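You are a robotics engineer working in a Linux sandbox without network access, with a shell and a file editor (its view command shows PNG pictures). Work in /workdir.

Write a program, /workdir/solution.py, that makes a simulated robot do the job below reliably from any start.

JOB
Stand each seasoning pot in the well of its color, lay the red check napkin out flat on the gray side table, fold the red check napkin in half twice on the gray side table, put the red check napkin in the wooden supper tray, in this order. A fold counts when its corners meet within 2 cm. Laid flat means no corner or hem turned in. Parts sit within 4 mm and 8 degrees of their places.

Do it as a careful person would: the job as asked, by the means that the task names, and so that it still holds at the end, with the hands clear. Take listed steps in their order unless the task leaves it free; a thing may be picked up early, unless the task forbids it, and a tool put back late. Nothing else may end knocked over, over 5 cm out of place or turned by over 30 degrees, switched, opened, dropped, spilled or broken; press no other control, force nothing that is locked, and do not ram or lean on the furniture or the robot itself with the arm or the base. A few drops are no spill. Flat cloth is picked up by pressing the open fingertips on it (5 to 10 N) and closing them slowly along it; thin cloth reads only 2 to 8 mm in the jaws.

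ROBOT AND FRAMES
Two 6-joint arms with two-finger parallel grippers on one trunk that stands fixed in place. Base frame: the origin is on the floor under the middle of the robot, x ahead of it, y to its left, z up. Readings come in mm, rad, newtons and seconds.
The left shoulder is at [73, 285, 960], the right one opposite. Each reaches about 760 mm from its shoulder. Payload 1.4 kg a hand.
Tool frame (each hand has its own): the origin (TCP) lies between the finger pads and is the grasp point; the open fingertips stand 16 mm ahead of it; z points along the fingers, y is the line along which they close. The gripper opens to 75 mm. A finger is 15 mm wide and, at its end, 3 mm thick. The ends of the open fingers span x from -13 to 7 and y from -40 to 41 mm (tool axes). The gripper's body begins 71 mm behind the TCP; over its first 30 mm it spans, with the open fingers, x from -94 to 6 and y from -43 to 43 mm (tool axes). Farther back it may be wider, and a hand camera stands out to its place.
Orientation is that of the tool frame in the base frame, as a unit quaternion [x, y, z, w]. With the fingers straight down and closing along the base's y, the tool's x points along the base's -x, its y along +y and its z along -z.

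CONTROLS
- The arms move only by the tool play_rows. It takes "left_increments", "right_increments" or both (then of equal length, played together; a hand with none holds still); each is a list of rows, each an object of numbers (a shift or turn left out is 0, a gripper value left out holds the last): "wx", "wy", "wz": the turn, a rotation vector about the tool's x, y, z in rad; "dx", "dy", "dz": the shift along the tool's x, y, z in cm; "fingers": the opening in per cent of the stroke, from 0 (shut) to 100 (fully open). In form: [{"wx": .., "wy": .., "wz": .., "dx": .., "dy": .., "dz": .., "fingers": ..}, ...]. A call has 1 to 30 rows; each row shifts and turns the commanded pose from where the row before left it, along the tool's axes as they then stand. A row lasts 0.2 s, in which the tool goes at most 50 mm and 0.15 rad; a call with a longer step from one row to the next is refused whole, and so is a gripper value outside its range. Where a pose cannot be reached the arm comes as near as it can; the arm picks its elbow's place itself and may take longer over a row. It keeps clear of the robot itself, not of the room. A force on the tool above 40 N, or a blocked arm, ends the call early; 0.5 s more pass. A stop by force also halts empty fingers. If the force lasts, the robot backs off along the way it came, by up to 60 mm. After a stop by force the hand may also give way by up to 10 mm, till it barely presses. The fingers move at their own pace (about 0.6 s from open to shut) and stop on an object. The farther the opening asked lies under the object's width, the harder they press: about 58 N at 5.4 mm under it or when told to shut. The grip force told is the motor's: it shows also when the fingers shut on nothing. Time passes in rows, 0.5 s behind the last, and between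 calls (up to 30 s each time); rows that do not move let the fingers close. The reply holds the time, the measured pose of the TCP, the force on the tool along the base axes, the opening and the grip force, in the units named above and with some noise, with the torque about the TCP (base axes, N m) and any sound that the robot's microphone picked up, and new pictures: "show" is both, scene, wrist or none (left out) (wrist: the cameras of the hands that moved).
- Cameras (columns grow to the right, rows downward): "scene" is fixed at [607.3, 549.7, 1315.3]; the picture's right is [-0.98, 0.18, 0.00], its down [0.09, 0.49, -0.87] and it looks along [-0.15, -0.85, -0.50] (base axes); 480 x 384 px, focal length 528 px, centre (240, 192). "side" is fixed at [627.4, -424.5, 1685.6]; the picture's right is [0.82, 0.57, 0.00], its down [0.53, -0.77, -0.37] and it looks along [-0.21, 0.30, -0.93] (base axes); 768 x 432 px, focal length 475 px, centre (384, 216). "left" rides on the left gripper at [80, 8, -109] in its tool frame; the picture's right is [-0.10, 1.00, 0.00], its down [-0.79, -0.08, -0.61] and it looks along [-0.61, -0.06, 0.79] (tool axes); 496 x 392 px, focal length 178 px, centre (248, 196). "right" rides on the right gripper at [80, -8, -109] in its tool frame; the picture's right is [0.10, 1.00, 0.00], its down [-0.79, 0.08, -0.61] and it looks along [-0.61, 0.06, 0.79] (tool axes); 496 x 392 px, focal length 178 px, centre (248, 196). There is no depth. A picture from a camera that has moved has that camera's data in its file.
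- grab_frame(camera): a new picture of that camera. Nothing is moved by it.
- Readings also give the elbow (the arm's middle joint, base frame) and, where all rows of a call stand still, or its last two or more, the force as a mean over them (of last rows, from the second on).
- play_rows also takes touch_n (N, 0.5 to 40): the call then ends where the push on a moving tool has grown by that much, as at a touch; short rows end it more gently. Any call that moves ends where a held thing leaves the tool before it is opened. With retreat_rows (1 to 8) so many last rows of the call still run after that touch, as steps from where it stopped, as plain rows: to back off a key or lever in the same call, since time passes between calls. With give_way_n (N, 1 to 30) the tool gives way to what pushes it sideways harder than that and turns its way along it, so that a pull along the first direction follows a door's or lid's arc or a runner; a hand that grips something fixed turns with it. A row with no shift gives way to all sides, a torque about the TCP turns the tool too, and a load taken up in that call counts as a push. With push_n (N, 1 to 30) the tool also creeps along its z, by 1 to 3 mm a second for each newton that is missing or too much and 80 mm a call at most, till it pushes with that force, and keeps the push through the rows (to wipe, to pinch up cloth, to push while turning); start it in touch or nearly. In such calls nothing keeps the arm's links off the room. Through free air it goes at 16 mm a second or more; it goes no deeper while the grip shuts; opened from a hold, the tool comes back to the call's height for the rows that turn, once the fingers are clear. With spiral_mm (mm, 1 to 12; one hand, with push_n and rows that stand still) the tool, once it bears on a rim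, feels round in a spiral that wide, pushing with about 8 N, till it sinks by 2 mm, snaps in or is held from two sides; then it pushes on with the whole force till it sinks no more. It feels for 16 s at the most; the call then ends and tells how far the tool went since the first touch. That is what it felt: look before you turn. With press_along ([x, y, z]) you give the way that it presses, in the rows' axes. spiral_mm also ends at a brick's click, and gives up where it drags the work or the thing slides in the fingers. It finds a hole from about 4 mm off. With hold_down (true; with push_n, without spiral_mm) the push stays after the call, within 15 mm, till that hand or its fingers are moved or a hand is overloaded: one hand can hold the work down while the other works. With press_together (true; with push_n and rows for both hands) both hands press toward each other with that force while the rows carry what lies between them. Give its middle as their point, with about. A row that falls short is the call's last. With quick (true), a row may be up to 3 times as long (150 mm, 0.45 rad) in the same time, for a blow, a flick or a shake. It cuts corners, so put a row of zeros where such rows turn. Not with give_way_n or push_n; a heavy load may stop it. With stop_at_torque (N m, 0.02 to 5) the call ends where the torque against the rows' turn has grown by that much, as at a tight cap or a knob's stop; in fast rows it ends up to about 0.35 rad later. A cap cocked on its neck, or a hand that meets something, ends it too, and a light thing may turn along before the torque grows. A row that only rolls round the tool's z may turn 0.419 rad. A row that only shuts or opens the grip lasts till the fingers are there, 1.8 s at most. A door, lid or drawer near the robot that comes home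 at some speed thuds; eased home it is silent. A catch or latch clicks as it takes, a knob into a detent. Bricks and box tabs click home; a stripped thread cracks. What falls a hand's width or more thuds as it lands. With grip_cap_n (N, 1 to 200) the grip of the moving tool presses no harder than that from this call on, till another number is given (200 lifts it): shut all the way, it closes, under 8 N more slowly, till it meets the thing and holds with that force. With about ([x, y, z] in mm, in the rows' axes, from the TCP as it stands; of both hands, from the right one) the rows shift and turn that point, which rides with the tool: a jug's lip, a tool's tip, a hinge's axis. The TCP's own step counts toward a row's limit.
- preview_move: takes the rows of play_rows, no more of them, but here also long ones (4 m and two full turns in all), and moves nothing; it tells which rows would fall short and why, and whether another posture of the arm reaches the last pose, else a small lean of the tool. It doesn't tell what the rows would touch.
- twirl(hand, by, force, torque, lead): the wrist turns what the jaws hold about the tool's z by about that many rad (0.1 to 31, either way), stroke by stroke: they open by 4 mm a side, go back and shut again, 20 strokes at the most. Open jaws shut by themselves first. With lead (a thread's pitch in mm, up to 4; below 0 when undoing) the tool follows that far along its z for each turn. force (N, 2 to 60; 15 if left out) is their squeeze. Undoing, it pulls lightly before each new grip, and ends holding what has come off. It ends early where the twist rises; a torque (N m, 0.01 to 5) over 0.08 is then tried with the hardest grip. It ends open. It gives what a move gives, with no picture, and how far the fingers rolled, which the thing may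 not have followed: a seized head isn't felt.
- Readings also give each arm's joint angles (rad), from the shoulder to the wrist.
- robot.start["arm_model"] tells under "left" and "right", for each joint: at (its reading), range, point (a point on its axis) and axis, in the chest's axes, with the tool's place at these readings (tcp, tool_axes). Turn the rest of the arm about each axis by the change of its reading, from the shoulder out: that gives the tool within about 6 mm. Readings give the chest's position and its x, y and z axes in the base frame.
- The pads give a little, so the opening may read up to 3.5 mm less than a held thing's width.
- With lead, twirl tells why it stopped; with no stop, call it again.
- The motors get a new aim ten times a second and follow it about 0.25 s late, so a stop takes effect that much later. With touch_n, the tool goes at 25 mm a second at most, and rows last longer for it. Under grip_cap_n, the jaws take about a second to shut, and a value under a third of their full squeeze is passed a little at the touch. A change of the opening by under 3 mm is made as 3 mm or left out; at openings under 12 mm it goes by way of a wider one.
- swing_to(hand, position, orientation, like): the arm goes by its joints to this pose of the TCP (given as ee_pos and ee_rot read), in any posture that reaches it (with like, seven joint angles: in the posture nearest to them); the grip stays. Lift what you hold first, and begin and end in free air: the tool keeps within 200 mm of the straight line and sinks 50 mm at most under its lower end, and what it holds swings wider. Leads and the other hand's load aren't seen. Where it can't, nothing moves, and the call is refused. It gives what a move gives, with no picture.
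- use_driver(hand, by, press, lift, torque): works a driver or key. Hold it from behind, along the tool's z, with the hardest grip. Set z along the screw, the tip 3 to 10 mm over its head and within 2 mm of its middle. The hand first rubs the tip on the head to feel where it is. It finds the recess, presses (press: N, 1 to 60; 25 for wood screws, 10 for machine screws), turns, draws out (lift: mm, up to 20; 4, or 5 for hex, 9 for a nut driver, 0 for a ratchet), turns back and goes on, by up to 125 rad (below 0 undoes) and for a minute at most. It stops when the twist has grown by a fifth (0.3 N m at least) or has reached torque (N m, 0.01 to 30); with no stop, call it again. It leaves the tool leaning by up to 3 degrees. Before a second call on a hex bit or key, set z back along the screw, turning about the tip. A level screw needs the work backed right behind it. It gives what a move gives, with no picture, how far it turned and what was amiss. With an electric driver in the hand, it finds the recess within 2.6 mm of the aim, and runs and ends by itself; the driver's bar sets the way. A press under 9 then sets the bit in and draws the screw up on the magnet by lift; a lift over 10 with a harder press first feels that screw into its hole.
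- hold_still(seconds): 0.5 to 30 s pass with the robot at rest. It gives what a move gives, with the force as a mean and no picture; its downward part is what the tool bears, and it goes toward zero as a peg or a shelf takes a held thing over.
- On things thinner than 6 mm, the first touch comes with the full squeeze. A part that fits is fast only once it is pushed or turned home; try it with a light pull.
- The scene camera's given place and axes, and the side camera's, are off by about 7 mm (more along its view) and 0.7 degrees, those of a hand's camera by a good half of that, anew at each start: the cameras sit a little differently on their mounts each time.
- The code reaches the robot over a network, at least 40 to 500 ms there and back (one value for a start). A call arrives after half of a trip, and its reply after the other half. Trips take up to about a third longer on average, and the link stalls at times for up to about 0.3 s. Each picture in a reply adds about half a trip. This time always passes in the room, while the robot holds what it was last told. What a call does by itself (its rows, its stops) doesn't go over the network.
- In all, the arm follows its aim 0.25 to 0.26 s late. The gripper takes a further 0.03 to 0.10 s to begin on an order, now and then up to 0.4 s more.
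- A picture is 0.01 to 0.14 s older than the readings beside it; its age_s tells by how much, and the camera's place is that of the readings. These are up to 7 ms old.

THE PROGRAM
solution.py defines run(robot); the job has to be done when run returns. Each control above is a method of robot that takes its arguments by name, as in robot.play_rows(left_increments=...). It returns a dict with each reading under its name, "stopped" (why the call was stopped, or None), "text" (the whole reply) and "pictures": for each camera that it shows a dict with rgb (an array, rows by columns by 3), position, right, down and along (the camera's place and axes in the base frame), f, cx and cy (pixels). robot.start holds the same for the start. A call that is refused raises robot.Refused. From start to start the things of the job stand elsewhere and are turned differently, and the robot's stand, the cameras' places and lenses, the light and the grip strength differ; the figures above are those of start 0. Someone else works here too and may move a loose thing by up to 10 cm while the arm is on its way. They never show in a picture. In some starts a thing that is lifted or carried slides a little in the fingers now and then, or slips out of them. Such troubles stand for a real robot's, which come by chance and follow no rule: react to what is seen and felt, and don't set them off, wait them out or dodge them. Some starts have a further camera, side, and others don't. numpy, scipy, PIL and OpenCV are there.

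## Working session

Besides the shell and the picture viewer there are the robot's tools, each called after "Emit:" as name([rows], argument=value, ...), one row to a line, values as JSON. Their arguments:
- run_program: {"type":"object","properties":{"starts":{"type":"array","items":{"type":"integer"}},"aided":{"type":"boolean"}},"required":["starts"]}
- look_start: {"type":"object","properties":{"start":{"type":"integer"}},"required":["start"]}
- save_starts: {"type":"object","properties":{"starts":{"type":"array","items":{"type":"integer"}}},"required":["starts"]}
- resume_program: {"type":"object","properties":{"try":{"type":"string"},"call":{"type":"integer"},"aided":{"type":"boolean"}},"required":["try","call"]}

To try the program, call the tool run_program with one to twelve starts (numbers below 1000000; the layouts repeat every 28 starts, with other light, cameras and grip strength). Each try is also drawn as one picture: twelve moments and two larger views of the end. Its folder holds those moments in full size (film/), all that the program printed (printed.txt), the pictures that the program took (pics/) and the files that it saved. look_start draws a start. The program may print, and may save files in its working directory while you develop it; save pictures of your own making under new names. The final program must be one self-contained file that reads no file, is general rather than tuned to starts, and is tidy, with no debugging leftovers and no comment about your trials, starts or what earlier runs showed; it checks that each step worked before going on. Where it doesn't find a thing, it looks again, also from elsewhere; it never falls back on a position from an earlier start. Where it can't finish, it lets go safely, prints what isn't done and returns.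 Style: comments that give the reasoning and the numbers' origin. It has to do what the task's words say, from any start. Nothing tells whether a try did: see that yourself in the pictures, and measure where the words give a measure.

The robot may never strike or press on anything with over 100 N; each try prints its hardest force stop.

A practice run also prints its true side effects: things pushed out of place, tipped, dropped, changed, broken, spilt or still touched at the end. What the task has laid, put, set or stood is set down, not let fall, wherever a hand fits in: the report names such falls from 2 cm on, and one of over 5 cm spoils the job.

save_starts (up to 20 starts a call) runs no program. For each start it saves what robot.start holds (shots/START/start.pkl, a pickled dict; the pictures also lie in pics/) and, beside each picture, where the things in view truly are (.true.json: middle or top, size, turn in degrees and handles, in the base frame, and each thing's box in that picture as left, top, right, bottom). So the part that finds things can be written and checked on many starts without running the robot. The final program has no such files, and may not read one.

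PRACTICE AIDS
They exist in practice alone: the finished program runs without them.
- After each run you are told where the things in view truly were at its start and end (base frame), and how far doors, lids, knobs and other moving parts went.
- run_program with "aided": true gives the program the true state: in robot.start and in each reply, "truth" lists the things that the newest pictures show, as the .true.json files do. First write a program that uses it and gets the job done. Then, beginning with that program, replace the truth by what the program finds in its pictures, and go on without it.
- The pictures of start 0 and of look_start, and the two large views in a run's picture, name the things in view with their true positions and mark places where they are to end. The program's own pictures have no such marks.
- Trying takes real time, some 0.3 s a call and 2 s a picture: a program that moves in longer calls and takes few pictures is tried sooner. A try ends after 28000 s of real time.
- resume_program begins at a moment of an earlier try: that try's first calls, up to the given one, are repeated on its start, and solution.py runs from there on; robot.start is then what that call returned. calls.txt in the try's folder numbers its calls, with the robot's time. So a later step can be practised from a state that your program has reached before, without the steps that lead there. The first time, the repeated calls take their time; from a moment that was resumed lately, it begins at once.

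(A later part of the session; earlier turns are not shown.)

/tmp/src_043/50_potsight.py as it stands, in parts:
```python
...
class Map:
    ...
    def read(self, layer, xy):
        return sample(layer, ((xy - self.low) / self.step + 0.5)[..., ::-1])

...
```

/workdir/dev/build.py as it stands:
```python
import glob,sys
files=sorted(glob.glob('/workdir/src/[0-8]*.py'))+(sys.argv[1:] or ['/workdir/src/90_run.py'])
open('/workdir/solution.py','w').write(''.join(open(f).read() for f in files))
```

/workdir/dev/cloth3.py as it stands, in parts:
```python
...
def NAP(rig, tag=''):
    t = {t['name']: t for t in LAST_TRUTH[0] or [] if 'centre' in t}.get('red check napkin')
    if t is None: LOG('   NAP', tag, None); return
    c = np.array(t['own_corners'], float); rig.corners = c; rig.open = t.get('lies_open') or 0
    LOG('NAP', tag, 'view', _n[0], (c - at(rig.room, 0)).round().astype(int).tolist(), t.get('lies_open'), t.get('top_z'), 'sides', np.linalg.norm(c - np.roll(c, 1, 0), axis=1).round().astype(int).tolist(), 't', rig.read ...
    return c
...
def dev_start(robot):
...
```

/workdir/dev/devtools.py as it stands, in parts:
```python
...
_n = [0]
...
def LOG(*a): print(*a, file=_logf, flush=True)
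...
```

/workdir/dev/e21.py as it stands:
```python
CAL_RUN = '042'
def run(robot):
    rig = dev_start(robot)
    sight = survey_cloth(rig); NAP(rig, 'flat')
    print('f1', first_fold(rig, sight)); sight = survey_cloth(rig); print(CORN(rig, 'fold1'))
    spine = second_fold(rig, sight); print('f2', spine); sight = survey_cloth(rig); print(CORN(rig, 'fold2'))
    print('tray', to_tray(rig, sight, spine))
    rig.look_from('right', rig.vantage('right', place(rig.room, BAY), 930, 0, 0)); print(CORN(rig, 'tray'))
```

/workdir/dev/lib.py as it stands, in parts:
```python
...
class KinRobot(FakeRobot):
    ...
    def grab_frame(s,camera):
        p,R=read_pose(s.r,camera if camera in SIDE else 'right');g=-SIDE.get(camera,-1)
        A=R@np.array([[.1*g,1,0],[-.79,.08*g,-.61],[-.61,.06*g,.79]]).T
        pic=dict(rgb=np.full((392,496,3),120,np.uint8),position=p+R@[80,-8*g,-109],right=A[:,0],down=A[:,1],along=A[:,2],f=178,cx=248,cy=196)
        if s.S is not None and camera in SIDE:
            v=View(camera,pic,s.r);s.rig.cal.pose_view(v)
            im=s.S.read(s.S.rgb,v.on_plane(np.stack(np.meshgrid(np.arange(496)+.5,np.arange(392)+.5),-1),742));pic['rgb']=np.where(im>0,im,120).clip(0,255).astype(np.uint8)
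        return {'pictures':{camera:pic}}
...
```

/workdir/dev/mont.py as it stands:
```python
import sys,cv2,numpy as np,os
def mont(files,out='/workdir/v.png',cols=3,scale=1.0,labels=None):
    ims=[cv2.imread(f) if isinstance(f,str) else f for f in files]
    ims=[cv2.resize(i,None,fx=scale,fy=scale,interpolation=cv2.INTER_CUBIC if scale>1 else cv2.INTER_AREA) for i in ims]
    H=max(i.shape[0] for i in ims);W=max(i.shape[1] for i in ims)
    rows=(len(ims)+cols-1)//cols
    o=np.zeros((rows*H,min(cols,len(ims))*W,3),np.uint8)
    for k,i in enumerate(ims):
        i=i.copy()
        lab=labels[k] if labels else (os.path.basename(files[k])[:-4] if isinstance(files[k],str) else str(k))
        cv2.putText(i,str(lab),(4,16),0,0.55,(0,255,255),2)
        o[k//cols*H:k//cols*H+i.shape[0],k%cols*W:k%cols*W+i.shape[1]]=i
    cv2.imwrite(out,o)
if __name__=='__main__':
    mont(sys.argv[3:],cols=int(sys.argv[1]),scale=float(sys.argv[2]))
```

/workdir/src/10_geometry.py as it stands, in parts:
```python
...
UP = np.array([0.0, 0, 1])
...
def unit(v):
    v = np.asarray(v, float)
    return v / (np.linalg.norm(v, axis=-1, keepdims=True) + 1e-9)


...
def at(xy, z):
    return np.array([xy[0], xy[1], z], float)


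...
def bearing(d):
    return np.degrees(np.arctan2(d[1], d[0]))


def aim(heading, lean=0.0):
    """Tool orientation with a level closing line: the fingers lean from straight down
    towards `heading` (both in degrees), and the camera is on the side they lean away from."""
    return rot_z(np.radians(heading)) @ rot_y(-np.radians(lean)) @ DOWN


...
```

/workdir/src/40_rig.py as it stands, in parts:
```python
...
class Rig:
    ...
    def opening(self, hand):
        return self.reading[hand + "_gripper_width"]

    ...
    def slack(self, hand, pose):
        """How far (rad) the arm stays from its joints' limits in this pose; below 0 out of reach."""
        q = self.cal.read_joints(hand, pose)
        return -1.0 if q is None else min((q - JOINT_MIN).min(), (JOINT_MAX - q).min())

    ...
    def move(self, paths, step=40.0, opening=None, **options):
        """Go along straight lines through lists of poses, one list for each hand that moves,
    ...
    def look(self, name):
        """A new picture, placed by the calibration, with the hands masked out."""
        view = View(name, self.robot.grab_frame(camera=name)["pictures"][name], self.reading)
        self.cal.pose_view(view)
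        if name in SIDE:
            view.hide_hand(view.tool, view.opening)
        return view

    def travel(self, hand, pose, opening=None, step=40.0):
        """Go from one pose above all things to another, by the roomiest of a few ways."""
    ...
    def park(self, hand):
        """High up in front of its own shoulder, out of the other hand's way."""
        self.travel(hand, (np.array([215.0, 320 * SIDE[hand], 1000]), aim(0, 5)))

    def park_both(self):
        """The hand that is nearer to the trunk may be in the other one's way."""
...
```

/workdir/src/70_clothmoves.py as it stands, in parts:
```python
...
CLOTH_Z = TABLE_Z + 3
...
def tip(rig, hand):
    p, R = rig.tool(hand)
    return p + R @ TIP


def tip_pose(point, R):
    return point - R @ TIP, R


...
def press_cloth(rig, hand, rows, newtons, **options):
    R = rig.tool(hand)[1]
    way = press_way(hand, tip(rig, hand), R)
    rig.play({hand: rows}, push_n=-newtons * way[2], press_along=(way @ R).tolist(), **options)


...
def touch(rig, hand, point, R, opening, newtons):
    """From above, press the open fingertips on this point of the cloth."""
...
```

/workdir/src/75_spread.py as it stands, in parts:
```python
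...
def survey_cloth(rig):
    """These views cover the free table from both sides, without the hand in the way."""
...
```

```bash
cd /workdir; cat src/10_geometry.py; cat dev/e23.py dev/seq.py
```

```text
import re

import cv2
import numpy as np
from scipy.spatial.transform import Rotation

# ---------------------------------------------------------------- dimensions
# All lengths are in mm. The sizes of the things were measured once, in pictures of them.
TABLE_Z = 740.0
TRAY_HALF = np.array([144.0, 114.0])   # outside; the wells are at the -x end
TRAY_RIM_Z, TRAY_FLOOR_Z, RING_Z = 764.0, 745.0, 762.0
BAY, BAY_HALF = np.array([27.0, 0, TRAY_FLOOR_Z]), np.array([109.0, 106.0])   # the compartment beside the wells
RING_RADIUS = 24.5
WELLS = np.array([[-111.2, (k - 1.5) * 54.33, RING_Z] for k in range(4)])
POT_RADIUS, POT_HEIGHT = 17.0, 57.0
# The tray stands in a corner of the room. In its frame: the wall behind it (x), the wall to its
# right (y), and the front, right side and top of boxes round other people's things and their leaning
# card on the table's left.
WALLS = (164.0, -170.0)
NEIGHBOURS = ((-250, 513, 750), (-45, 522, 810), (-135, 598, 830), (-135, 690, 905), (50, 535, 1100))

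# The arms, from robot.start["arm_model"]; its third joint is fixed and is left out.
SIDE = {"left": 1, "right": -1}
JOINT_MIN = np.array([-2.58, -1.535, 0.45, -1.535, 0.035, -2.059])   # 0.45: elbow nearly straight
JOINT_MAX = np.array([2.58, 2.059, 3.054, 1.535, 3.106, 2.059])
UPPER_ARM, FOREARM, WRIST_LINK = 264.0, np.array([245.0, 0, 60]), 74.0
WRIST_TO_TCP = np.array([-44.0, 0, -166.3])
DOWN = np.diag([-1.0, 1, -1])          # fingers straight down, closing along y
UP = np.array([0.0, 0, 1])
OTHER = {"left": "right", "right": "left"}
TRUNK_X, TRUNK_Z = 150.0, 1030.0       # a hand behind and below these meets the robot's trunk


class Trouble(Exception):
    """A step cannot be done as planned."""


# ------------------------------------------------------------------ geometry
def rot(v):
    return cv2.Rodrigues(np.asarray(v, float))[0]


def rotvec(R):
    return Rotation.from_matrix(R).as_rotvec()


def rot_x(a):
    return rot([a, 0, 0])


def rot_y(a):
    return rot([0, a, 0])


def rot_z(a):
    return rot([0, 0, a])


def unit(v):
    v = np.asarray(v, float)
    return v / (np.linalg.norm(v, axis=-1, keepdims=True) + 1e-9)


def ramp(x, zero, one):
    return np.clip((x - zero) / (one - zero), 0, 1)


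def at(xy, z):
    return np.array([xy[0], xy[1], z], float)


def wrap(degrees):
    return (degrees + 180) % 360 - 180


def towards(degrees):
    return np.array([np.cos(np.radians(degrees)), np.sin(np.radians(degrees)), 0])


def bearing(d):
    return np.degrees(np.arctan2(d[1], d[0]))


def aim(heading, lean=0.0):
    """Tool orientation with a level closing line: the fingers lean from straight down
    towards `heading` (both in degrees), and the camera is on the side they lean away from."""
    return rot_z(np.radians(heading)) @ rot_y(-np.radians(lean)) @ DOWN


def arm_base(hand):
    return np.array([60.0, 300.0 * SIDE[hand], 960.0])


def outward(hand, point):
    return unit(at(point - arm_base(hand), 0))


def forward(hand, q):
    """TCP position and orientation, and the places of shoulder, elbow and the two wrist joints."""
    s = -SIDE[hand]
    R = rot_z(s * q[0])
    joints = [arm_base(hand) + 20 * R[:, 0]]
    for turn, link in ((q[1], UPPER_ARM * UP), (q[2] - np.pi / 2, FOREARM),
                       (q[3] - np.pi / 2, -WRIST_LINK * UP)):
        R = R @ rot_y(turn)
        joints.append(joints[-1] + R @ link)
    R = R @ rot_x(-s * (q[4] - np.pi / 2)) @ rot_z(-s * q[5])
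    return joints[-1] + R @ WRIST_TO_TCP, R @ DOWN, np.array(joints)


def posture(hand, p, R):
    """Joint angles of the elbow-up posture, which are NaN where the arm is too short, and the
    places of the elbow and the two wrist joints. Here and below, poses may be stacked."""
    s = -SIDE[hand]
    M = R @ DOWN
    palm = p - M @ WRIST_TO_TCP
    x, y, z = np.moveaxis(palm - arm_base(hand), -1, 0)
    out = unit(np.stack([x, y, 0 * x], -1))
    along, across = (np.einsum("...i,...ij->j...", axis, M) for axis in (out, np.cross(UP, out)))
    pitch = np.arctan2(along[2], M[..., 2, 2])
    r, z = np.hypot(x, y) - 20 + WRIST_LINK * np.sin(pitch), z + WRIST_LINK * np.cos(pitch)
    a, b, c = UPPER_ARM, np.linalg.norm(FOREARM), np.hypot(r, z)
    shoulder = np.arctan2(r, z) - np.arccos(np.clip((a * a + c * c - b * b) / (2 * a * c), -1, 1))
    elbow = np.arccos(np.clip((c * c - a * a - b * b) / (2 * a * b), -1, 1)) + np.arctan2(FOREARM[2], FOREARM[0])
    q = np.stack([s * np.arctan2(y, x), shoulder, elbow, pitch - shoulder - elbow + np.pi,
                  np.pi / 2 + s * np.arcsin(np.clip(across[2], -1, 1)), -s * np.arctan2(across[0], across[1])], -1)

    def link(length, angle):
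        return length * (np.sin(angle)[..., None] * out + np.cos(angle)[..., None] * UP)

    places = arm_base(hand) + 20 * out + link(UPPER_ARM, shoulder), palm + link(WRIST_LINK, pitch), palm
    return np.where(((50 < c) & (c < a + b))[..., None], q, np.nan), places


def inverse(hand, p, R):
    q = posture(hand, p, R)[0]
    return None if np.isnan(q[0]) else q


HOME_JOINTS = inverse("right", np.array([290.0, -285, 980]), DOWN)


def between(a, b, t):
    """The pose at fraction t of the straight way from pose a to pose b."""
    return a[0] + t * (b[0] - a[0]), a[1] @ rot(t * rotvec(a[1].T @ b[1]))


def finger_hull(sign, opening):
    """Corners of one wedge-shaped finger in the tool frame."""
    half = opening / 2
    return np.array([[7, half, 16], [7, half + 3, 16], [-13, half, 16], [-13, half + 3, 16],
                     [7, half, -65], [7, half + 29, -58], [-94, half, -71],
                     [-94, half + 7, -71]]) * [1, sign, 1]


HAND_BODY = np.array([[x, y, z] for x, z in ((-94, -68), (8, -68), (0, -130)) for y in (-56, 56)], float)


FINGER_POINTS = 32


def carried(pose, points):
    """Points of the tool frame in the base frame."""
    return pose[0][..., None, :] + points @ np.swapaxes(pose[1], -1, -2)


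def hand_points(hand, pose, opening):
    """Points that outline the fingers (the first FINGER_POINTS their ends), the body, the camera and the wrist."""
    hulls = np.array([finger_hull(1, opening), finger_hull(-1, opening)])
    fingers = (hulls[:, :4] + np.linspace(0, 1, 9)[:, None, None, None] * (hulls[:, 4:] - hulls[:, :4])).reshape(-1, 3)
    rail = [[-96, y, -54] for y in (-45, -15, 15, 45)]
    camera = [[x, y + 8 * SIDE[hand], z] for x, z in ((70, -85), (108, -110), (85, -150)) for y in (-25, 0, 25)]
    # A motor stands out from the wrist by 95 mm, away from the shoulder.
    palm = pose[0] - pose[1] @ DOWN @ WRIST_TO_TCP
    out = unit((palm - arm_base(hand)) * [1, 1, 0])
    motor = [palm + x * out + y * np.cross(UP, out) for x, y in ((95, -30), (95, 30), (0, -45), (0, 45))]
    return np.concatenate([carried(pose, np.vstack([fingers, HAND_BODY, rail, camera])), np.stack(motor, -2)], -2)


def arm_balls(hand, pose):
    """Balls (rows of x, y, z, radius) that enclose the fingers, the hand's body, its camera, the wrist
    and the forearm, with the margin that the robot itself keeps between its arms."""
    elbow, wrist, palm = posture(hand, *pose)[1]
    parts = np.array([[-3, 0, 0, 24], [-22, 0, -32, 44], [-66, 24, -78, 46], [-66, -24, -78, 46], [-20, 24, -85, 46],
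                      [-20, -24, -85, 46], [-44, 0, -150, 58], [82, 8 * SIDE[hand], -115, 46]], float)
    motor = palm + 62 * unit((palm - arm_base(hand)) * [1, 1, 0])
    links = np.stack([motor] + [wrist + t * (elbow - wrist) for t in (0, 0.25, 0.5, 0.75, 1)], -2)
    centres = np.concatenate([carried(pose, parts[:, :3]), links], -2)
    return np.concatenate([centres, 0 * centres[..., :1] + np.r_[parts[:, 3], [46] * 6][:, None]], -1)


def gap_between(a, b):
    """The least gap between two sets of balls; leading axes are broadcast."""
    a, b = a[..., :, None, :], b[..., None, :, :]
    return (np.linalg.norm(a[..., :3] - b[..., :3], axis=-1) - a[..., 3] - b[..., 3]).min((-1, -2))
CAL_RUN = '042'
def trial(rig, hand, p, R, opening, newtons, tilt):
    TEST_TILT[0] = tilt
    touch(rig, hand, p, R, opening, newtons); rig.look(hand)
    press_cloth(rig, hand, [{"fingers": f / .75} for f in (opening - 6, opening - 12)], newtons)
    rig.look(hand); LOG('TRIAL', hand, newtons, tilt, _n[0], rig.reading[hand + '_moment'], rig.reading[hand + '_ft_force'])
    press_cloth(rig, hand, [{"fingers": f / .75} for f in (opening - 6, opening + 2)], newtons)
    rig.move({hand: [tip_pose(tip(rig, hand) + 20 * UP, R)]}, step=15)
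def run(robot):
    rig = dev_start(robot); rig.park_both()
    for hand, y in (('left', 425), ('right', 215)):
        R = aim(-90 * SIDE[hand], 12); p = W(rig, -85, y, CLOTH_Z)
        rig.travel(hand, tip_pose(p + 50 * UP, R), opening=44)
        for newtons in (5, 10):
            for tilt in (0, -1.2, 1.2, -2.4, 2.4): trial(rig, hand, p, R, 44, newtons, tilt)
        rig.park(hand)
    survey_cloth(rig); NAP(rig)
# seq.py rundir ... : one picture for each NAP line
from lib import *
import re
rows=[]
pat=sys.argv[2] if len(sys.argv)>2 else '.'
for r in sys.argv[1].split(','):
  for d in sorted(glob.glob(f'/workdir/runs/{r}*')):
    row=[]
    for l in open(d+'/log.txt'):
        m=re.match(r'NAP (\S+) view (\d+)',l)
        if not m or not re.search(pat,m.group(1)): continue
        n=int(m.group(2));f=glob.glob(f'{d}/views/{n:03d}_*.pkl')[0];v=load_view(f);N=v.truth['red check napkin'];c=np.array(N['centre'],float)
        if 'scene' in f: im=bgr(v.image*1.2);c=v.project(c).astype(int).clip(0,[479,383]);im=np.pad(im,((100,100),(100,100),(0,0)))[c[1]+10:c[1]+170,c[0]+20:c[0]+180];im=cv2.resize(im,(250,250))
        else:
            vs=[v]+[load_view(g) for k in (1,2) for g in glob.glob(f'{d}/views/{n-k:03d}_right.pkl') if 'tray' not in m.group(1)]
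            v=max(vs,key=lambda v:sample(v.free,v.project(c+np.mgrid[-100:101:25,-100:101:25,0:1].reshape(3,-1).T)).mean()*3+steepness(v,c))
            h=125 if N['lies_open']<.36 else 185
            im=cv2.resize(ortho(v,c[0]-h,c[0]+h,c[1]-h,c[1]+h,h/125),(250,250))
        row.append((im,(d.split('start')[1]+' ' if not row else '')+m.group(1)))
    rows.append(row)
cols=min(max(map(len,rows)),7)
flat=[x for r in rows for x in r+[(np.zeros((250,250,3),np.uint8),'')]*(-len(r)%cols if cols>3 else 0)]
mont([x[0] for x in flat],cols=cols if cols>3 else 6,labels=[x[1] for x in flat])
```

```bash
cd /workdir; nproc; free -g | head -2; for r in 044_start25 045_start14 046_start14 046_start25; do echo == $r; cat runs/$r/log.txt 2>/dev/null | cut -c1-230 | head -60; done
```

```text
2
               total        used        free      shared  buff/cache   available
Mem:               3           0           3           0           0           3
== 044_start25
CLOTH
NAP flat view 4 [[-218, 459, 741], [-228, 169, 741], [63, 162, 741], [77, 442, 744]] 0.97 751.0 sides [296, 290, 291, 280] t 322.3 real 322 call 0
FOLD1 [11 16  7  2] [array([-68.4, 427.9]), array([-79.6, 194.7])]
   plans [31, 31, 37, 37]
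   close right [-1.  -4.5] 0.04
   close left [ 0.7 -3.3] 0.02
   pressed left [-67.8 424.6] (-77, 28) [-0.5 -1.5 -4.9]
   pinched [-0.5 -2.5 -4.4] w 1.8 t 347.0
   pressed right [-80.6 190.2] (88, 12) [ 0.4 -0.3 -2.9]
   pinched [ 1.6 -0.7  0.5] w 1.8 t 364.5
NAP hang view 7 [[7, 502, 792], [5, 217, 773], [10, 197, 773], [16, 482, 776]] 0.13 917.0 sides [27, 286, 21, 285] t 368.7 real 377 call 0
NAP fold1 view 11 [[-123, 509, 743], [-88, 220, 742], [-75, 199, 741], [-79, 487, 745]] 0.51 773.0 sides [49, 291, 25, 288] t 396.8 real 404 call 0
FOLD2 [13  1  5  7] [-145.1  346.4]
   plans [2, 2]
   close right [-0.5 -0.5] 0.03
   pressed right [-145.6  345.9] (0, 12) [-0.9  0.2 -3.3]
   pinched [-1.5 -0.4 -0.3] w 2.8 t 416.2
NAP hang view 13 [[-87, 417, 755], [-80, 404, 792], [-49, 393, 784], [-60, 433, 787]] 0.08 925.0 sides [45, 40, 34, 42] t 420.4 real 439 call 0
NAP fold2 view 17 [[-89, 365, 743], [-86, 322, 741], [-50, 327, 741], [-58, 331, 742]] 0.29 774.0 sides [46, 43, 36, 9] t 445.3 real 468 call 0
TRAY [3 4 3 4] [-116.4  192.2]
   plans [11, 10]
   close right [ 1.5 -1. ] 0.03
   pressed right [-114.6  203.1] (1, 12) [-0.1  0.2 -3.3]
   pinched [-0.4  1.5 -0.4] w 2.3 t 462.5
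NAP hang view 19 [[101, -61, 785], [93, -73, 820], [117, -42, 840], [106, -56, 819]] 0.1 940.0 sides [35, 38, 44, 28] t 470.3 real 509 call 0
NAP tray view 20 [[96, -58, 747], [92, -24, 749], [134, -16, 747], [108, -19, 747]] 0.26 809.0 sides [41, 34, 43, 26] t 479.5 real 529 call 0
== 045_start14
CLOTH
NAP flat view 4 [[-234, 177, 741], [48, 201, 741], [61, 465, 747], [-229, 468, 744]] 0.97 760.0 sides [291, 283, 264, 290] t 330.4 real 288 call 0
FOLD1 [10 11  8  7] [array([-85.2, 439.4]), array([-84. , 207.3])]
   plans [7, 7, 10, 9]
   close right [-1.7 -2.7] 0.03
   close left [-3.3 -0.7] 0.03
   pressed left [-88.5 438.7] (-90, 12) [-0.9 -0.5 -4.7]
   pinched [-0.3 -0.9 -2.4] w 1.8 t 354.3
   pressed right [-85.6 204.6] (90, 12) [ 0.  0. -4.]
   pinched [ 0.9 -0.   0.9] w 1.8 t 367.5
NAP hang view 7 [[-10, 176, 769], [-7, 189, 780], [26, 446, 774], [10, 438, 775]] 0.1 923.0 sides [263, 17, 259, 18] t 372.0 real 334 call 0
NAP fold1 view 11 [[-75, 168, 741], [-80, 176, 742], [-70, 456, 744], [-79, 460, 741]] 0.49 754.0 sides [292, 9, 280, 10] t 402.5 real 366 call 0
FOLD2 [ 4  1 14  7] [-142.  314.]
   plans [2, 2]
   close right [-2.  -1.5] 0.01
   pressed right [-144.   312.5] (0, 12) [-0.7  0.2 -4.6]
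   pinched [-0.7 -0.4 -1.3] w 7.5 t 421.9
NAP hang view 13 [[-133, 267, 741], [-59, 406, 780], [-61, 422, 787], [-72, 443, 741]] 0.21 918.0 sides [186, 162, 18, 52] t 426.6 real 396 call 0
NAP fold2 view 17 [[-136, 258, 741], [-47, 327, 754], [-57, 329, 752], [-118, 438, 742]] 0.26 791.0 sides [181, 113, 10, 125] t 452.9 real 420 call 0
TRAY [4 5 4 2] [-52.  243.5]
   plans [9, 7]
   close right [-1.2 -4. ] 0.11
   pressed right [-60.4 249.2] (-54, 12) [-0.9  0.4 -4.9]
   pinched [-4.2 -1.3 -1.4] w 2.1 t 470.1
NAP hang view 19 [[-3, 75, 747], [51, -87, 877], [45, -65, 889], [-75, 36, 747]] 0.22 924.0 sides [82, 215, 26, 212] t 478.3 real 465 call 0
NAP tray view 20 [[-19, 81, 747], [23, 35, 749], [7, 62, 747], [-77, 37, 747]] 0.24 796.0 sides [73, 62, 31, 88] t 488.0 real 482 call 0
== 046_start14
CLOTH
NAP flat view 4 [[-234, 177, 741], [48, 201, 741], [61, 465, 747], [-229, 468, 744]] 0.97 760.0 sides [291, 283, 264, 290] t 330.3 real 12 call 0
FOLD1 [11  7  7 11] [array([-85. , 439.4]), array([-84. , 207.2])]
   costs [24, 25]
   lay 24 turn 65 lead -115 [-82.9 253.2]
   close right [-0.5 -2.5] 0.03
   close left [-3.5 -0.5] 0.03
   pressed left [-88.5 438.9] (-90, 12) [-1.4  0.9 -4.8]
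   pinched [-0.8  0.5 -1.5] w 1.8 t 355.6
   pressed right [-84.5 204.7] (-90, 4) [ 0.2  0.3 -3.5]
   pinched [ 0.5  1.  -0.1] w 0.0 t 373.3
   pressed right [-84.5 204.7] (-90, 4) [ 1.2  0.9 -3.6]
   pinched [ 1.5  1.6 -1.7] w 1.8 t 381.7
NAP hang view 7 [[120, 380, 755], [122, 376, 795], [-120, 504, 778], [-119, 500, 782]] 0.12 927.0 sides [269, 40, 274, 6] t 390.0 real 91 call 0
   end {'left': np.float64(27.0), 'right': np.float64(26.0)}
NAP low view 8 [[94, 335, 741], [91, 296, 742], [-149, 432, 741], [-161, 423, 741]] 0.47 772.0 sides [270, 39, 276, 15] t 395.2 real 103 call 0
   PREVIEW right hand would fall short: row 4, 5 (row 4: the arm would meet the other arm; short by 11.0 mm and 0.017 rad; no clear posture reaches the last pose from here; it does with the tool turned by [0.175
   PREVIEW right hand would fall short: row 1, 2 (row 1: the arm would meet the other arm; short by 1.0 mm and 0.157 rad; no clear posture reaches the last pose from here; it does with the tool turned by [0.175,
   PREVIEW right hand would fall short: row 1 (row 1: the arm would meet the other arm; short by 111.0 mm and 0.209 rad; no clear posture reaches the last pose from here; it does with the tool turned by [0.175, 
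   PREVIEW right hand would fall short: row 1, 2 (row 1: the arm would meet the other arm; short by 248.0 mm and 0.017 rad; no clear posture reaches the last pose from here; it does with the tool turned by [0.17
   PREVIEW right hand would fall short: row 2 (row 2: the arm would meet the other arm; short by 246.0 mm and 0.611 rad; no clear posture reaches the last pose from here; it does with the tool turned by [0.175, 
   PREVIEW right hand would fall short: row 1, 2, 3 (row 1: the arm would meet the other arm; short by 104.0 mm and 0.0 rad; no clear posture reaches the last pose from here; it does with the tool turned by [0.1
   PREVIEW right hand would fall short: row 1, 2 (row 1: the arm would meet the other arm; short by 349.0 mm and 0.489 rad; no clear posture reaches the last pose from here; it does with the tool turned by [0.17
   PREVIEW right hand would fall short: row 2, 3 (row 2: the arm would meet the other arm; short by 345.0 mm and 0.628 rad; no clear posture reaches the last pose from here; it does with the tool turned by [0.17
== 046_start25
```

```bash
cd /workdir; python3 dev/build.py dev/devtools.py dev/cloth3.py dev/e21.py
```

```text
(no output)
```

Emit:
resume_program(try="042_start14", call=200, aided=true)

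```text
start 14: the program ran to its end; ended at 556 s after 126 calls; force stops 0; side effects: none; picture: runs/049_start14/film.png
truly, at the start (base frame, mm): white seasoning pot middle [334.0, -475.0, 768.0], turned -69.0 degrees; black seasoning pot middle [338.0, -347.0, 768.0], turned -173.0 degrees; red seasoning pot middle [334.0, -549.0, 768.0], turned 158.0 degrees; green seasoning pot middle [379.0, -143.0, 768.0], turned 14.0 degrees; red check napkin middle [581.0, -80.0, 759.0], its own corners [[501.0, -68.0, 741.0], [528.0, -169.0, 741.0], [662.0, -115.0, 741.0], [571.0, 34.0, 765.0]], 28% lying open; gray side table top [485.0, 15.0, 740.0], turned -90.0 degrees; wooden supper tray top [557.0, -430.0, 745.0], turned -90.0 degrees; piston ring middle [420.0, 120.0, 744.0], turned -90.0 degrees; roll of ground lamb middle [510.0, 117.0, 777.0], turned -90.0 degrees; hand wheel middle [347.0, 235.0, 747.0], turned -90.0 degrees; piston middle [425.0, 205.0, 757.0], turned -90.0 degrees; wooden supper tray middle [530.0, -430.0, 752.0], turned -90.0 degrees; small ceramic coaster middle [510.0, 117.0, 743.0], turned 0.0 degrees; stuffer barrel middle [510.0, 199.0, 782.0], turned -90.0 degrees; stuffing nozzle middle [350.0, 332.0, 750.0], turned 0.0 degrees; stuffer base middle [473.0, 335.0, 820.0], turned -90.0 degrees
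truly, at the end (base frame, mm): white seasoning pot middle [419.0, -350.0, 774.0], turned -9.0 degrees; black seasoning pot middle [420.0, -403.0, 774.0], turned -173.0 degrees; red seasoning pot middle [418.0, -458.0, 774.0], turned -127.0 degrees; green seasoning pot middle [420.0, -511.0, 774.0], turned 14.0 degrees; red check napkin middle [563.0, -433.0, 762.0], its own corners [[576.0, -422.0, 747.0], [635.0, -431.0, 748.0], [663.0, -434.0, 747.0], [565.0, -445.0, 747.0]], 22% lying open; gray side table top [485.0, 15.0, 740.0], turned -90.0 degrees; wooden supper tray top [557.0, -430.0, 745.0], turned -90.0 degrees; wooden supper tray middle [530.0, -430.0, 752.0], turned -90.0 degrees; stuffing nozzle middle [350.0, 332.0, 750.0], turned 0.0 degrees; spindle middle [355.0, 440.0, 784.0], turned 0.0 degrees; hand wheel middle [347.0, 235.0, 747.0], turned -90.0 degrees; spindle holder middle [355.0, 440.0, 755.0], turned -90.0 degrees; piston middle [425.0, 205.0, 757.0], turned -90.0 degrees; stuffer base middle [473.0, 335.0, 820.0], turned -90.0 degrees; piston ring middle [420.0, 120.0, 744.0], turned -90.0 degrees; stuffer barrel middle [510.0, 199.0, 782.0], turned -90.0 degrees
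f1 True
[15, 23, 262, 262, 282, 282]
f2 179.98603801009403
[46, 55, 149, 169, 192, 205]
tray True
[25, 28, 60, 71, 88, 99]
```

```bash
cd /workdir; d=$(ls -d runs/* | tail -1); echo $d; cut -c1-230 $d/log.txt; cd dev; python3 seq.py $(basename $d)
```

```text
runs/049_start14
CLOTH
NAP flat view 4 [[-234, 177, 741], [48, 201, 741], [61, 465, 747], [-229, 468, 744]] 0.97 760.0 sides [291, 283, 264, 290] t 331.5 real 14 call 0
FOLD1 [10 17  8  1] [array([-85.3, 439.4]), array([-83.9, 207.1])]
   costs [26, 27]
   lay 26 turn 65 lead -115 [-82.9 253.2]
   close right [-0.5 -2. ] 0.02
   close left [-3.5 -1. ] 0.03
   pressed left [-88.8 438.4] (-90, 12) [-0.4 -0.8 -4.9] tilts [0.1] [0.0, -0.01, -0.01]
   pinched [-0.6 -0.5 -1.8] w 2.1 t 359.1
   pressed right [-84.4 205.1] (-90, 12) [ 0.5 -0.2 -3.4] tilts [-0.1] [0.0, -0.11, 0.0]
   pinched [ 0.9  0.1 -0.1] w 1.8 t 372.0
NAP hang view 7 [[125, 363, 774], [114, 371, 783], [-115, 515, 779], [-120, 497, 782]] 0.11 928.0 sides [279, 16, 271, 19] t 380.3 real 75 call 0
   end {'left': np.float64(27.0), 'right': np.float64(26.0)}
NAP low view 8 [[96, 319, 741], [73, 317, 742], [-162, 435, 744], [-167, 421, 741]] 0.47 771.0 sides [282, 23, 263, 15] t 385.5 real 85 call 0
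NAP fold1 view 12 [[96, 318, 741], [73, 317, 742], [-161, 435, 743], [-167, 421, 741]] 0.49 762.0 sides [282, 23, 262, 15] t 413.1 real 106 call 0
FOLD2 [ 1 17  7  1] [array([-80.8, 259.5]), array([-34.8, 364.7])]
   costs [142, 143, 146, 151]
   lay 142 turn 24 lead 180 [-186.  283.]
   close left [-2.5 -1.5] 0.06
   close right [-2.2 -3. ] 0.09
   pressed right [-83.1 256.5] (66, 20) [ 0.4 -0.7 -4. ] tilts [-0.5  0.1] [-0.09, -0.08, -0.01]
   pinched [-0.9  0.5 -1.4] w 1.8 t 448.6
   pressed left [-37.3 363.2] (-69, 46) [-1.3 -1.4 -4.7] tilts [0.5 0.2] [0.01, 0.09, -0.01]
   pinched [-3.6 -2.3 -4.8] w 1.8 t 470.2
NAP hang view 15 [[-2, 212, 741], [21, 325, 800], [26, 357, 773], [-27, 198, 741]] 0.16 920.0 sides [29, 130, 42, 171] t 475.9 real 206 call 0
   end {'right': np.float64(-27.0), 'left': np.float64(19.0)}
NAP low view 16 [[0, 189, 741], [-92, 330, 742], [-86, 375, 741], [-54, 186, 741]] 0.32 781.0 sides [54, 168, 45, 192] t 481.3 real 222 call 0
NAP fold2 view 20 [[1, 189, 741], [-92, 330, 742], [-85, 375, 741], [-54, 186, 741]] 0.34 780.0 sides [55, 169, 46, 192] t 513.4 real 246 call 0
TRAY [7 5 1 4] [-204.2  287.3]
   costs [11]
   lay 11 turn -90 lead 90 [27. 66.]
   close right [-3.3  0.7] 0.05
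   pressed right [-195.6  287.9] (89, 12) [-0.1 -0.6 -4.7] tilts [-0.3  0.1] [-0.06, -0.12, -0.01]
   pinched [ 1.4 -2.1 -0.6] w 2.7 t 535.8
NAP hang view 22 [[47, 7, 747], [99, -65, 838], [117, -55, 837], [32, -11, 750]] 0.13 944.0 sides [24, 127, 21, 129] t 546.1 real 304 call 0
   end {'right': np.float64(-21.0)}
NAP low view 23 [[45, 13, 747], [103, 5, 748], [131, 3, 747], [33, -11, 747]] 0.2 805.0 sides [27, 59, 28, 99] t 551.0 real 320 call 0
NAP tray view 24 [[44, 12, 747], [103, 3, 748], [131, 0, 747], [33, -11, 747]] 0.22 803.0 sides [25, 60, 28, 99] t 555.7 real 326 call 0
```

View /workdir/v.png

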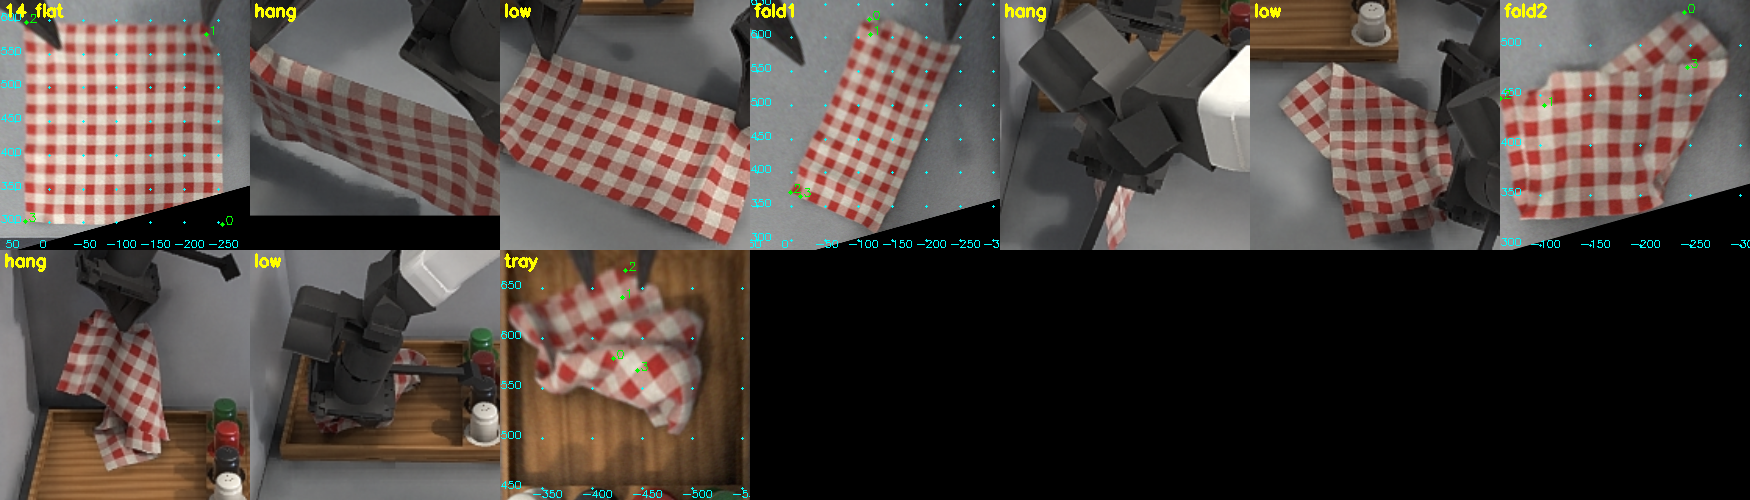

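```bash
cd /workdir; grep -l -i -E "FOLD2|TRAY \[" runs/*/log.txt | while read f; do echo "== $f"; grep -A9 -E "^FOLD2|^TRAY" $f | grep -E "FOLD2|TRAY|pressed|pinched" | cut -c1-150; done | head -70; ls runs | tr '\n' ' '
```

```text
== runs/016_start14/log.txt
== runs/016_start17/log.txt
== runs/016_start2/log.txt
== runs/016_start24/log.txt
== runs/016_start27/log.txt
== runs/016_start30/log.txt
== runs/016_start37/log.txt
== runs/016_start7/log.txt
== runs/017_start14/log.txt
== runs/017_start2/log.txt
== runs/017_start27/log.txt
== runs/017_start33/log.txt
== runs/017_start40/log.txt
== runs/017_start44/log.txt
== runs/017_start53/log.txt
== runs/017_start7/log.txt
== runs/023_start1/log.txt
== runs/023_start16/log.txt
== runs/023_start2/log.txt
== runs/023_start7/log.txt
== runs/027_start2/log.txt
== runs/033_start2/log.txt
== runs/034_start2/log.txt
== runs/039_start14/log.txt
== runs/039_start22/log.txt
== runs/039_start24/log.txt
== runs/039_start25/log.txt
== runs/039_start26/log.txt
== runs/039_start3/log.txt
== runs/039_start6/log.txt
== runs/039_start8/log.txt
== runs/040_start1/log.txt
== runs/040_start12/log.txt
== runs/040_start14/log.txt
== runs/040_start22/log.txt
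== runs/040_start24/log.txt
== runs/040_start25/log.txt
== runs/040_start26/log.txt
== runs/040_start6/log.txt
== runs/040_start7/log.txt
== runs/040_start8/log.txt
== runs/041_start1/log.txt
== runs/041_start12/log.txt
== runs/041_start14/log.txt
== runs/041_start22/log.txt
== runs/041_start24/log.txt
== runs/041_start25/log.txt
== runs/041_start26/log.txt
== runs/041_start6/log.txt
== runs/041_start7/log.txt
== runs/041_start8/log.txt
== runs/042_start1/log.txt
== runs/042_start12/log.txt
== runs/042_start14/log.txt
== runs/042_start22/log.txt
== runs/042_start24/log.txt
== runs/042_start25/log.txt
== runs/042_start26/log.txt
== runs/042_start6/log.txt
== runs/043_start1/log.txt
== runs/043_start14/log.txt
== runs/043_start22/log.txt
== runs/043_start24/log.txt
== runs/043_start25/log.txt
== runs/043_start26/log.txt
== runs/043_start6/log.txt
== runs/043_start8/log.txt
== runs/044_start25/log.txt
FOLD2 [13  1  5  7] [-145.1  346.4]
   pressed right [-145.6  345.9] (0, 12) [-0.9  0.2 -3.3]
003_start0 004_start10 005_start1 005_start4 005_start7 005_start9 006_start15 006_start2 006_start6 006_start9 007_start2 008_start2 009_start2 010_start2 011_start2 012_start15 013_start10 013_start27 014_start27 015_start0 015_start12 015_start16 015_start17 015_start20 015_start24 015_start25 015_start3 015_start5 015_start7 016_start14 016_start17 016_start2 016_start24 016_start27 016_start30 016_start37 016_start7 017_start14 017_start2 017_start27 017_start33 017_start40 017_start44 017_start53 017_start7 018_start7 019_start7 020_start7 021_start2 022_start2 023_start1 023_start16 023_start2 023_start7 024_start2 025_start2 026_start2 027_start2 028_start2 029_start2 030_start2 031_start2 032_start2 033_start2 034_start2 035_start2 036_start2 037_start2 038_start2 039_start14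 039_start22 039_start24 039_start25 039_start26 039_start3 039_start6 039_start8 040_start1 040_start12 040_start14 040_start22 040_start24 040_start25 040_start26 040_start6 040_start7 040_start8 041_start1 041_start12 041_start14 041_start22 041_start24 041_start25 041_start26 041_start6 041_start7 041_start8 042_start1 042_start12 042_start14 042_start22 042_start24 042_start25 042_start26 042_start6 043_start1 043_start14 043_start22 043_start24 043_start25 043_start26 043_start6 043_start8 044_start25 045_start14 046_start14 047_start14 048_start14 049_start14 
```

```bash
cd /workdir; cat dev/lib.py; grep -n "" runs/049_start14/calls.txt | sed -n '1,3p;196,275p' | cut -c1-110
```

```text
import glob,pickle,sys,json
sys.path.insert(0,'/workdir/dev')
for _f in sorted(glob.glob('/workdir/src/[0-8]*.py')): exec(compile(open(_f).read(),_f,'exec'))
np.set_printoptions(precision=2,suppress=True,linewidth=170)
from mont import mont
def truth_of(i):
    th={}
    for f in glob.glob(f'/workdir/shots/{i}/pics/*.true.json'):
        for t in json.load(open(f))['things']: th[t['name']+('_top' if 'top' in t else '')]=t
    return th
def load_view(f):
    d=pickle.load(open(f,'rb'));v=View(d['name'],d['picture'],d['reading']);v.camera=d['camera'];v.d=d;v.file=f
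    if v.name in SIDE: v.tool=d['tool'];v.hide_hand(v.tool,v.opening)
    v.truth={t['name']:t for t in d['truth'] or [] if 'centre' in t}
    return v
def bgr(im): return np.clip(im[...,::-1],0,255).astype(np.uint8)
def ortho(v,x0,x1,y0,y1,res=1.,z=742):
    X,Y=np.meshgrid(np.arange(x1,x0,-res),np.arange(y1,y0,-res),indexing='ij')
    im=bgr(sample(v.image,v.project(np.stack([X,Y,0*X+z],-1)))*1.3).copy()
    for x in range(int(x0)//50*50+50,int(x1),50):
        for y in range(int(y0)//50*50+50,int(y1),50): cv2.circle(im,(int((y1-y)/res),int((x1-x)/res)),1,(255,255,0),-1)
        cv2.putText(im,str(x),(0,int((x1-x)/res)),0,.35,(255,255,0))
    for y in range(int(y0)//50*50+50,int(y1),50): cv2.putText(im,str(y),(int((y1-y)/res)-10,im.shape[0]-3),0,.35,(255,255,0))
    n=v.truth.get('red check napkin')
    if n:
        for i,c in enumerate(n['own_corners']):
            c=v.on_plane(v.project(np.array(c,float)),z);cv2.putText(im,str(i),(int((y1-c[1])/res)+3,int((x1-c[0])/res)),0,.4,(0,255,0));cv2.circle(im,(int((y1-c[1])/res),int((x1-c[0])/res)),2,(0,255,0),-1)
    return im
class FakeRobot:
    def __init__(s, fixed):
        s.start={'pictures':{n:None for n in fixed},'t':1}
        for h in SIDE:
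            p,R=np.array([215.,320*SIDE[h],1000]),aim(0,5)
            s.start.update({h+'_ee_pos':p,h+'_ee_rot':Rotation.from_matrix(R).as_quat(),h+'_joint angles':np.insert(inverse(h,p,R),2,0),h+'_gripper_width':75.})
def fake_rig(start,tray=None):
    state,cov,fixed=pickle.load(open(f'/workdir/cache/{start}.pkl','rb'))
    rig=Rig(FakeRobot(fixed));rig.cal.state,rig.cal.cov=state,cov
    if tray is not None: rig.cal.state[:3]=tray
    rig.room=rig.cal.tray.copy();rig.pots={c:well_top(rig,c) for c in COLOURS};return rig
def LOG(*a): pass
class KinRobot(FakeRobot):
    """kinematic stand-in, to catch slips of the pen; pictures: a flat image warped from a Sight"""
    Refused=RuntimeError
    def __init__(s,fixed,S=None):
        super().__init__(fixed);s.r=dict(s.start,stopped=None,text='',t=0);s.S=S;s.n=0
        for h in SIDE: s.r[h+'_ft_force']=[0,0,0]
    def play_rows(s,**k):
        s.r=dict(s.r);s.n+=1
        for h in SIDE:
            rows=k.get(h+'_increments')
            if not rows: continue
            assert 1<=len(rows)<=30
            p,R=read_pose(s.r,h)
            for row in rows:
                d=np.array([10*row.get(a,0) for a in ('dx','dy','dz')]);w=[row.get(a,0) for a in ('wx','wy','wz')]
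                assert np.linalg.norm(d)<=50 and np.linalg.norm(w)<=.15,row
                json.dumps(row)
                p=p+R@d;R=R@rot(w)
                if 'fingers' in row: assert 0<=row['fingers']<=100;s.r[h+'_gripper_width']=max(row['fingers']*.75,1.5)
            q=inverse(h,p,R)
            s.r.update({h+'_ee_pos':p,h+'_ee_rot':Rotation.from_matrix(R).as_quat()})
            if q is not None: s.r[h+'_joint angles']=np.insert(q,2,0)
        return s.r
    def preview_move(s,**k):
        assert all(len(r)<=30 for r in k.values());json.dumps(k);return {'text':'every row is in reach'}
    def grab_frame(s,camera):
        p,R=read_pose(s.r,camera if camera in SIDE else 'right');g=-SIDE.get(camera,-1)
        A=R@np.array([[.1*g,1,0],[-.79,.08*g,-.61],[-.61,.06*g,.79]]).T
        pic=dict(rgb=np.full((392,496,3),120,np.uint8),position=p+R@[80,-8*g,-109],right=A[:,0],down=A[:,1],along=A[:,2],f=178,cx=248,cy=196)
        if s.S is not None and camera in SIDE:
            v=View(camera,pic,s.r);s.rig.cal.pose_view(v)
            im=s.S.read(s.S.rgb,v.on_plane(np.stack(np.meshgrid(np.arange(496)+.5,np.arange(392)+.5),-1),742));pic['rgb']=np.where(im>0,im,120).clip(0,255).astype(np.uint8)
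        return {'pictures':{camera:pic}}
def kin_rig(start,S=None):
    rig=fake_rig(start,None if S is None else S.tray);rig.robot=KinRobot(rig.fixed,S);rig.robot.rig=rig;return rig
def ANGLES(R):
    d = R @ [0, 1, 0]; return int(round(np.degrees(np.arctan2(-d[0], d[1])))), int(round(np.degrees(np.arccos(-R[2, 2])))), int(round(np.degrees(np.arcsin(R[2,1]))))
def DEBUG_LOOK(*a): pass
def DEBUG_HOVER(*a): pass
1:1 2.9 s play_rows
2:2 4.7 s play_rows
3:3 4.9 s grab_frame
196:196 308.6 s play_rows
197:197 308.8 s grab_frame
198:198 310.1 s play_rows
199:199 310.3 s grab_frame
200:200 313.1 s play_rows
201:201 314.0 s play_rows
202:202 314.9 s play_rows
203:203 315.9 s play_rows
204:204 316.9 s play_rows
205:205 319.8 s play_rows
206:206 320.0 s grab_frame
207:207 323.1 s play_rows
208:208 325.2 s play_rows
209:209 325.4 s grab_frame
210:210 326.9 s play_rows
211:211 327.1 s grab_frame
212:212 328.5 s play_rows
213:213 328.7 s grab_frame
214:214 331.5 s play_rows
215:215 337.5 s play_rows
216:216 337.7 s grab_frame
217:217 341.5 s play_rows
218:218 344.9 s play_rows
219:219 345.1 s grab_frame
220:220 346.4 s play_rows
221:221 346.6 s preview_move
222:222 347.7 s play_rows
223:223 349.1 s play_rows
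224:224 350.0 s play_rows
225:225 351.7 s play_rows
226:226 358.2 s play_rows
227:227 359.1 s play_rows
228:228 360.3 s play_rows
229:229 363.8 s play_rows
230:230 364.0 s preview_move
231:231 365.2 s play_rows
232:232 366.5 s play_rows
233:233 367.5 s play_rows
234:234 369.2 s play_rows
235:235 371.1 s play_rows
236:236 372.0 s play_rows
237:237 372.6 s preview_move
238:238 379.4 s play_rows
239:239 380.3 s play_rows
240:240 380.5 s grab_frame
241:241 385.5 s play_rows
242:242 385.7 s grab_frame
243:243 387.0 s play_rows
244:244 388.5 s play_rows
245:245 390.0 s play_rows
246:246 391.3 s play_rows
247:247 391.6 s preview_move
248:248 396.0 s play_rows
249:249 398.8 s play_rows
250:250 401.6 s play_rows
251:251 401.8 s grab_frame
252:252 404.8 s play_rows
253:253 406.9 s play_rows
254:254 407.1 s grab_frame
255:255 408.6 s play_rows
256:256 408.8 s grab_frame
257:257 410.1 s play_rows
258:258 410.3 s grab_frame
259:259 413.1 s play_rows
260:260 421.6 s play_rows
261:261 421.8 s grab_frame
262:262 427.7 s play_rows
263:263 432.6 s play_rows
264:264 432.8 s grab_frame
265:265 434.0 s play_rows
266:266 434.2 s preview_move
267:267 435.4 s play_rows
268:268 436.7 s play_rows
269:269 437.6 s play_rows
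270:270 439.3 s play_rows
271:271 440.4 s play_rows
272:272 447.7 s play_rows
273:273 448.6 s play_rows
274:274 450.0 s play_rows
275:275 455.8 s play_rows
```

```bash
cd /workdir; cat >> dev/cloth3.py <<'E'
def NEXT(specs):
    f = '/workdir/cache/counter'; k = int(open(f).read()); open(f, 'w').write(str(k + 1)); LOG('SPEC', k); return specs[k % len(specs)]
def TRUE(rig, hand='scene'):
    g = rig.robot.grab_frame(camera=hand)
    return np.array([t for t in g['truth'] if t['name'] == 'red check napkin'][0]['own_corners'], float)
E
cat > dev/e24.py <<'E'
CAL_RUN = '042'
def run(robot):
    rig = dev_start(robot); rig.park_both(); hand = 'right'
    c = TRUE(rig); along = unit(at(c[1] - c[2], 0)); inw = np.cross(along, UP)
    LOG('along', along, inw)
    R = aim(bearing(along) + 90, 12)
    R = max((aim(bearing(along) + s, 12) for s in (90, -90)), key=lambda R: rig.slack(hand, tip_pose(at((c[1] + c[2]) / 2, 760), R)))
    for depth, trials in ((35, (6, 10, 15, 22, 30)), (135, (6, 10, 15, 22))):
        p = at((c[1] + c[2]) / 2, CLOTH_Z) + depth * inw
        rig.travel(hand, tip_pose(p + 50 * UP, R), opening=50)
        for newtons in trials:
            c0 = TRUE(rig)
            touch(rig, hand, p, R, 50, newtons); c1 = TRUE(rig)
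            press_cloth(rig, hand, [{"fingers": f / .75} for f in (42, 34, 26)], newtons); rig.look(hand); c2 = TRUE(rig)
            w = rig.opening(hand)
            press_cloth(rig, hand, [{"fingers": f / .75} for f in (34, 42, 52)], newtons)
            rig.move({hand: [tip_pose(tip(rig, hand) + 20 * UP, R)]}, step=15); c3 = TRUE(rig)
            LOG('TRIAL', depth, newtons, _n[0], w, 'press', (c1 - c0) @ along, 'close', (c2 - c1) @ along, 'open', (c3 - c2) @ along)
    rig.park(hand); survey_cloth(rig); NAP(rig)
E
python3 dev/build.py dev/devtools.py dev/cloth3.py dev/e24.py
```

```text
(no output)
```

Emit:
resume_program(try="049_start14", call=259, aided=true)

```text
start 14: the program ran to its end; ended at 569 s after 126 calls; force stops 0; side effects: none; picture: runs/050_start14/film.png
truly, at the start (base frame, mm): white seasoning pot middle [334.0, -475.0, 768.0], turned -69.0 degrees; black seasoning pot middle [338.0, -347.0, 768.0], turned -173.0 degrees; red seasoning pot middle [334.0, -549.0, 768.0], turned 158.0 degrees; green seasoning pot middle [379.0, -143.0, 768.0], turned 14.0 degrees; red check napkin middle [581.0, -80.0, 759.0], its own corners [[501.0, -68.0, 741.0], [528.0, -169.0, 741.0], [662.0, -115.0, 741.0], [571.0, 34.0, 765.0]], 28% lying open; gray side table top [485.0, 15.0, 740.0], turned -90.0 degrees; wooden supper tray top [557.0, -430.0, 745.0], turned -90.0 degrees; piston ring middle [420.0, 120.0, 744.0], turned -90.0 degrees; roll of ground lamb middle [510.0, 117.0, 777.0], turned -90.0 degrees; hand wheel middle [347.0, 235.0, 747.0], turned -90.0 degrees; piston middle [425.0, 205.0, 757.0], turned -90.0 degrees; wooden supper tray middle [530.0, -430.0, 752.0], turned -90.0 degrees; small ceramic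 coaster middle [510.0, 117.0, 743.0], turned 0.0 degrees; stuffer barrel middle [510.0, 199.0, 782.0], turned -90.0 degrees; stuffing nozzle middle [350.0, 332.0, 750.0], turned 0.0 degrees; stuffer base middle [473.0, 335.0, 820.0], turned -90.0 degrees
truly, at the end (base frame, mm): white seasoning pot middle [419.0, -350.0, 774.0], turned -9.0 degrees; black seasoning pot middle [420.0, -403.0, 774.0], turned -173.0 degrees; red seasoning pot middle [418.0, -458.0, 774.0], turned -127.0 degrees; green seasoning pot middle [420.0, -511.0, 774.0], turned 14.0 degrees; red check napkin middle [482.0, -122.0, 743.0], its own corners [[631.0, -108.0, 741.0], [609.0, -108.0, 742.0], [388.0, -10.0, 742.0], [386.0, -17.0, 741.0]], 45% lying open; gray side table top [485.0, 15.0, 740.0], turned -90.0 degrees; wooden supper tray top [557.0, -430.0, 745.0], turned -90.0 degrees; stuffing nozzle middle [350.0, 332.0, 750.0], turned 0.0 degrees; spindle middle [355.0, 440.0, 784.0], turned 0.0 degrees; hand wheel middle [347.0, 235.0, 747.0], turned -90.0 degrees; spindle holder middle [355.0, 440.0, 755.0], turned -90.0 degrees; piston middle [425.0, 205.0, 757.0], turned -90.0 degrees; stuffer base middle [473.0, 335.0, 820.0], turned -90.0 degrees; piston ring middle [420.0, 120.0, 744.0], turned -90.0 degrees; stuffer barrel middle [510.0, 199.0, 782.0], turned -90.0 degrees; crossbar middle [443.0, 510.0, 746.0], turned -90.0 degrees
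```

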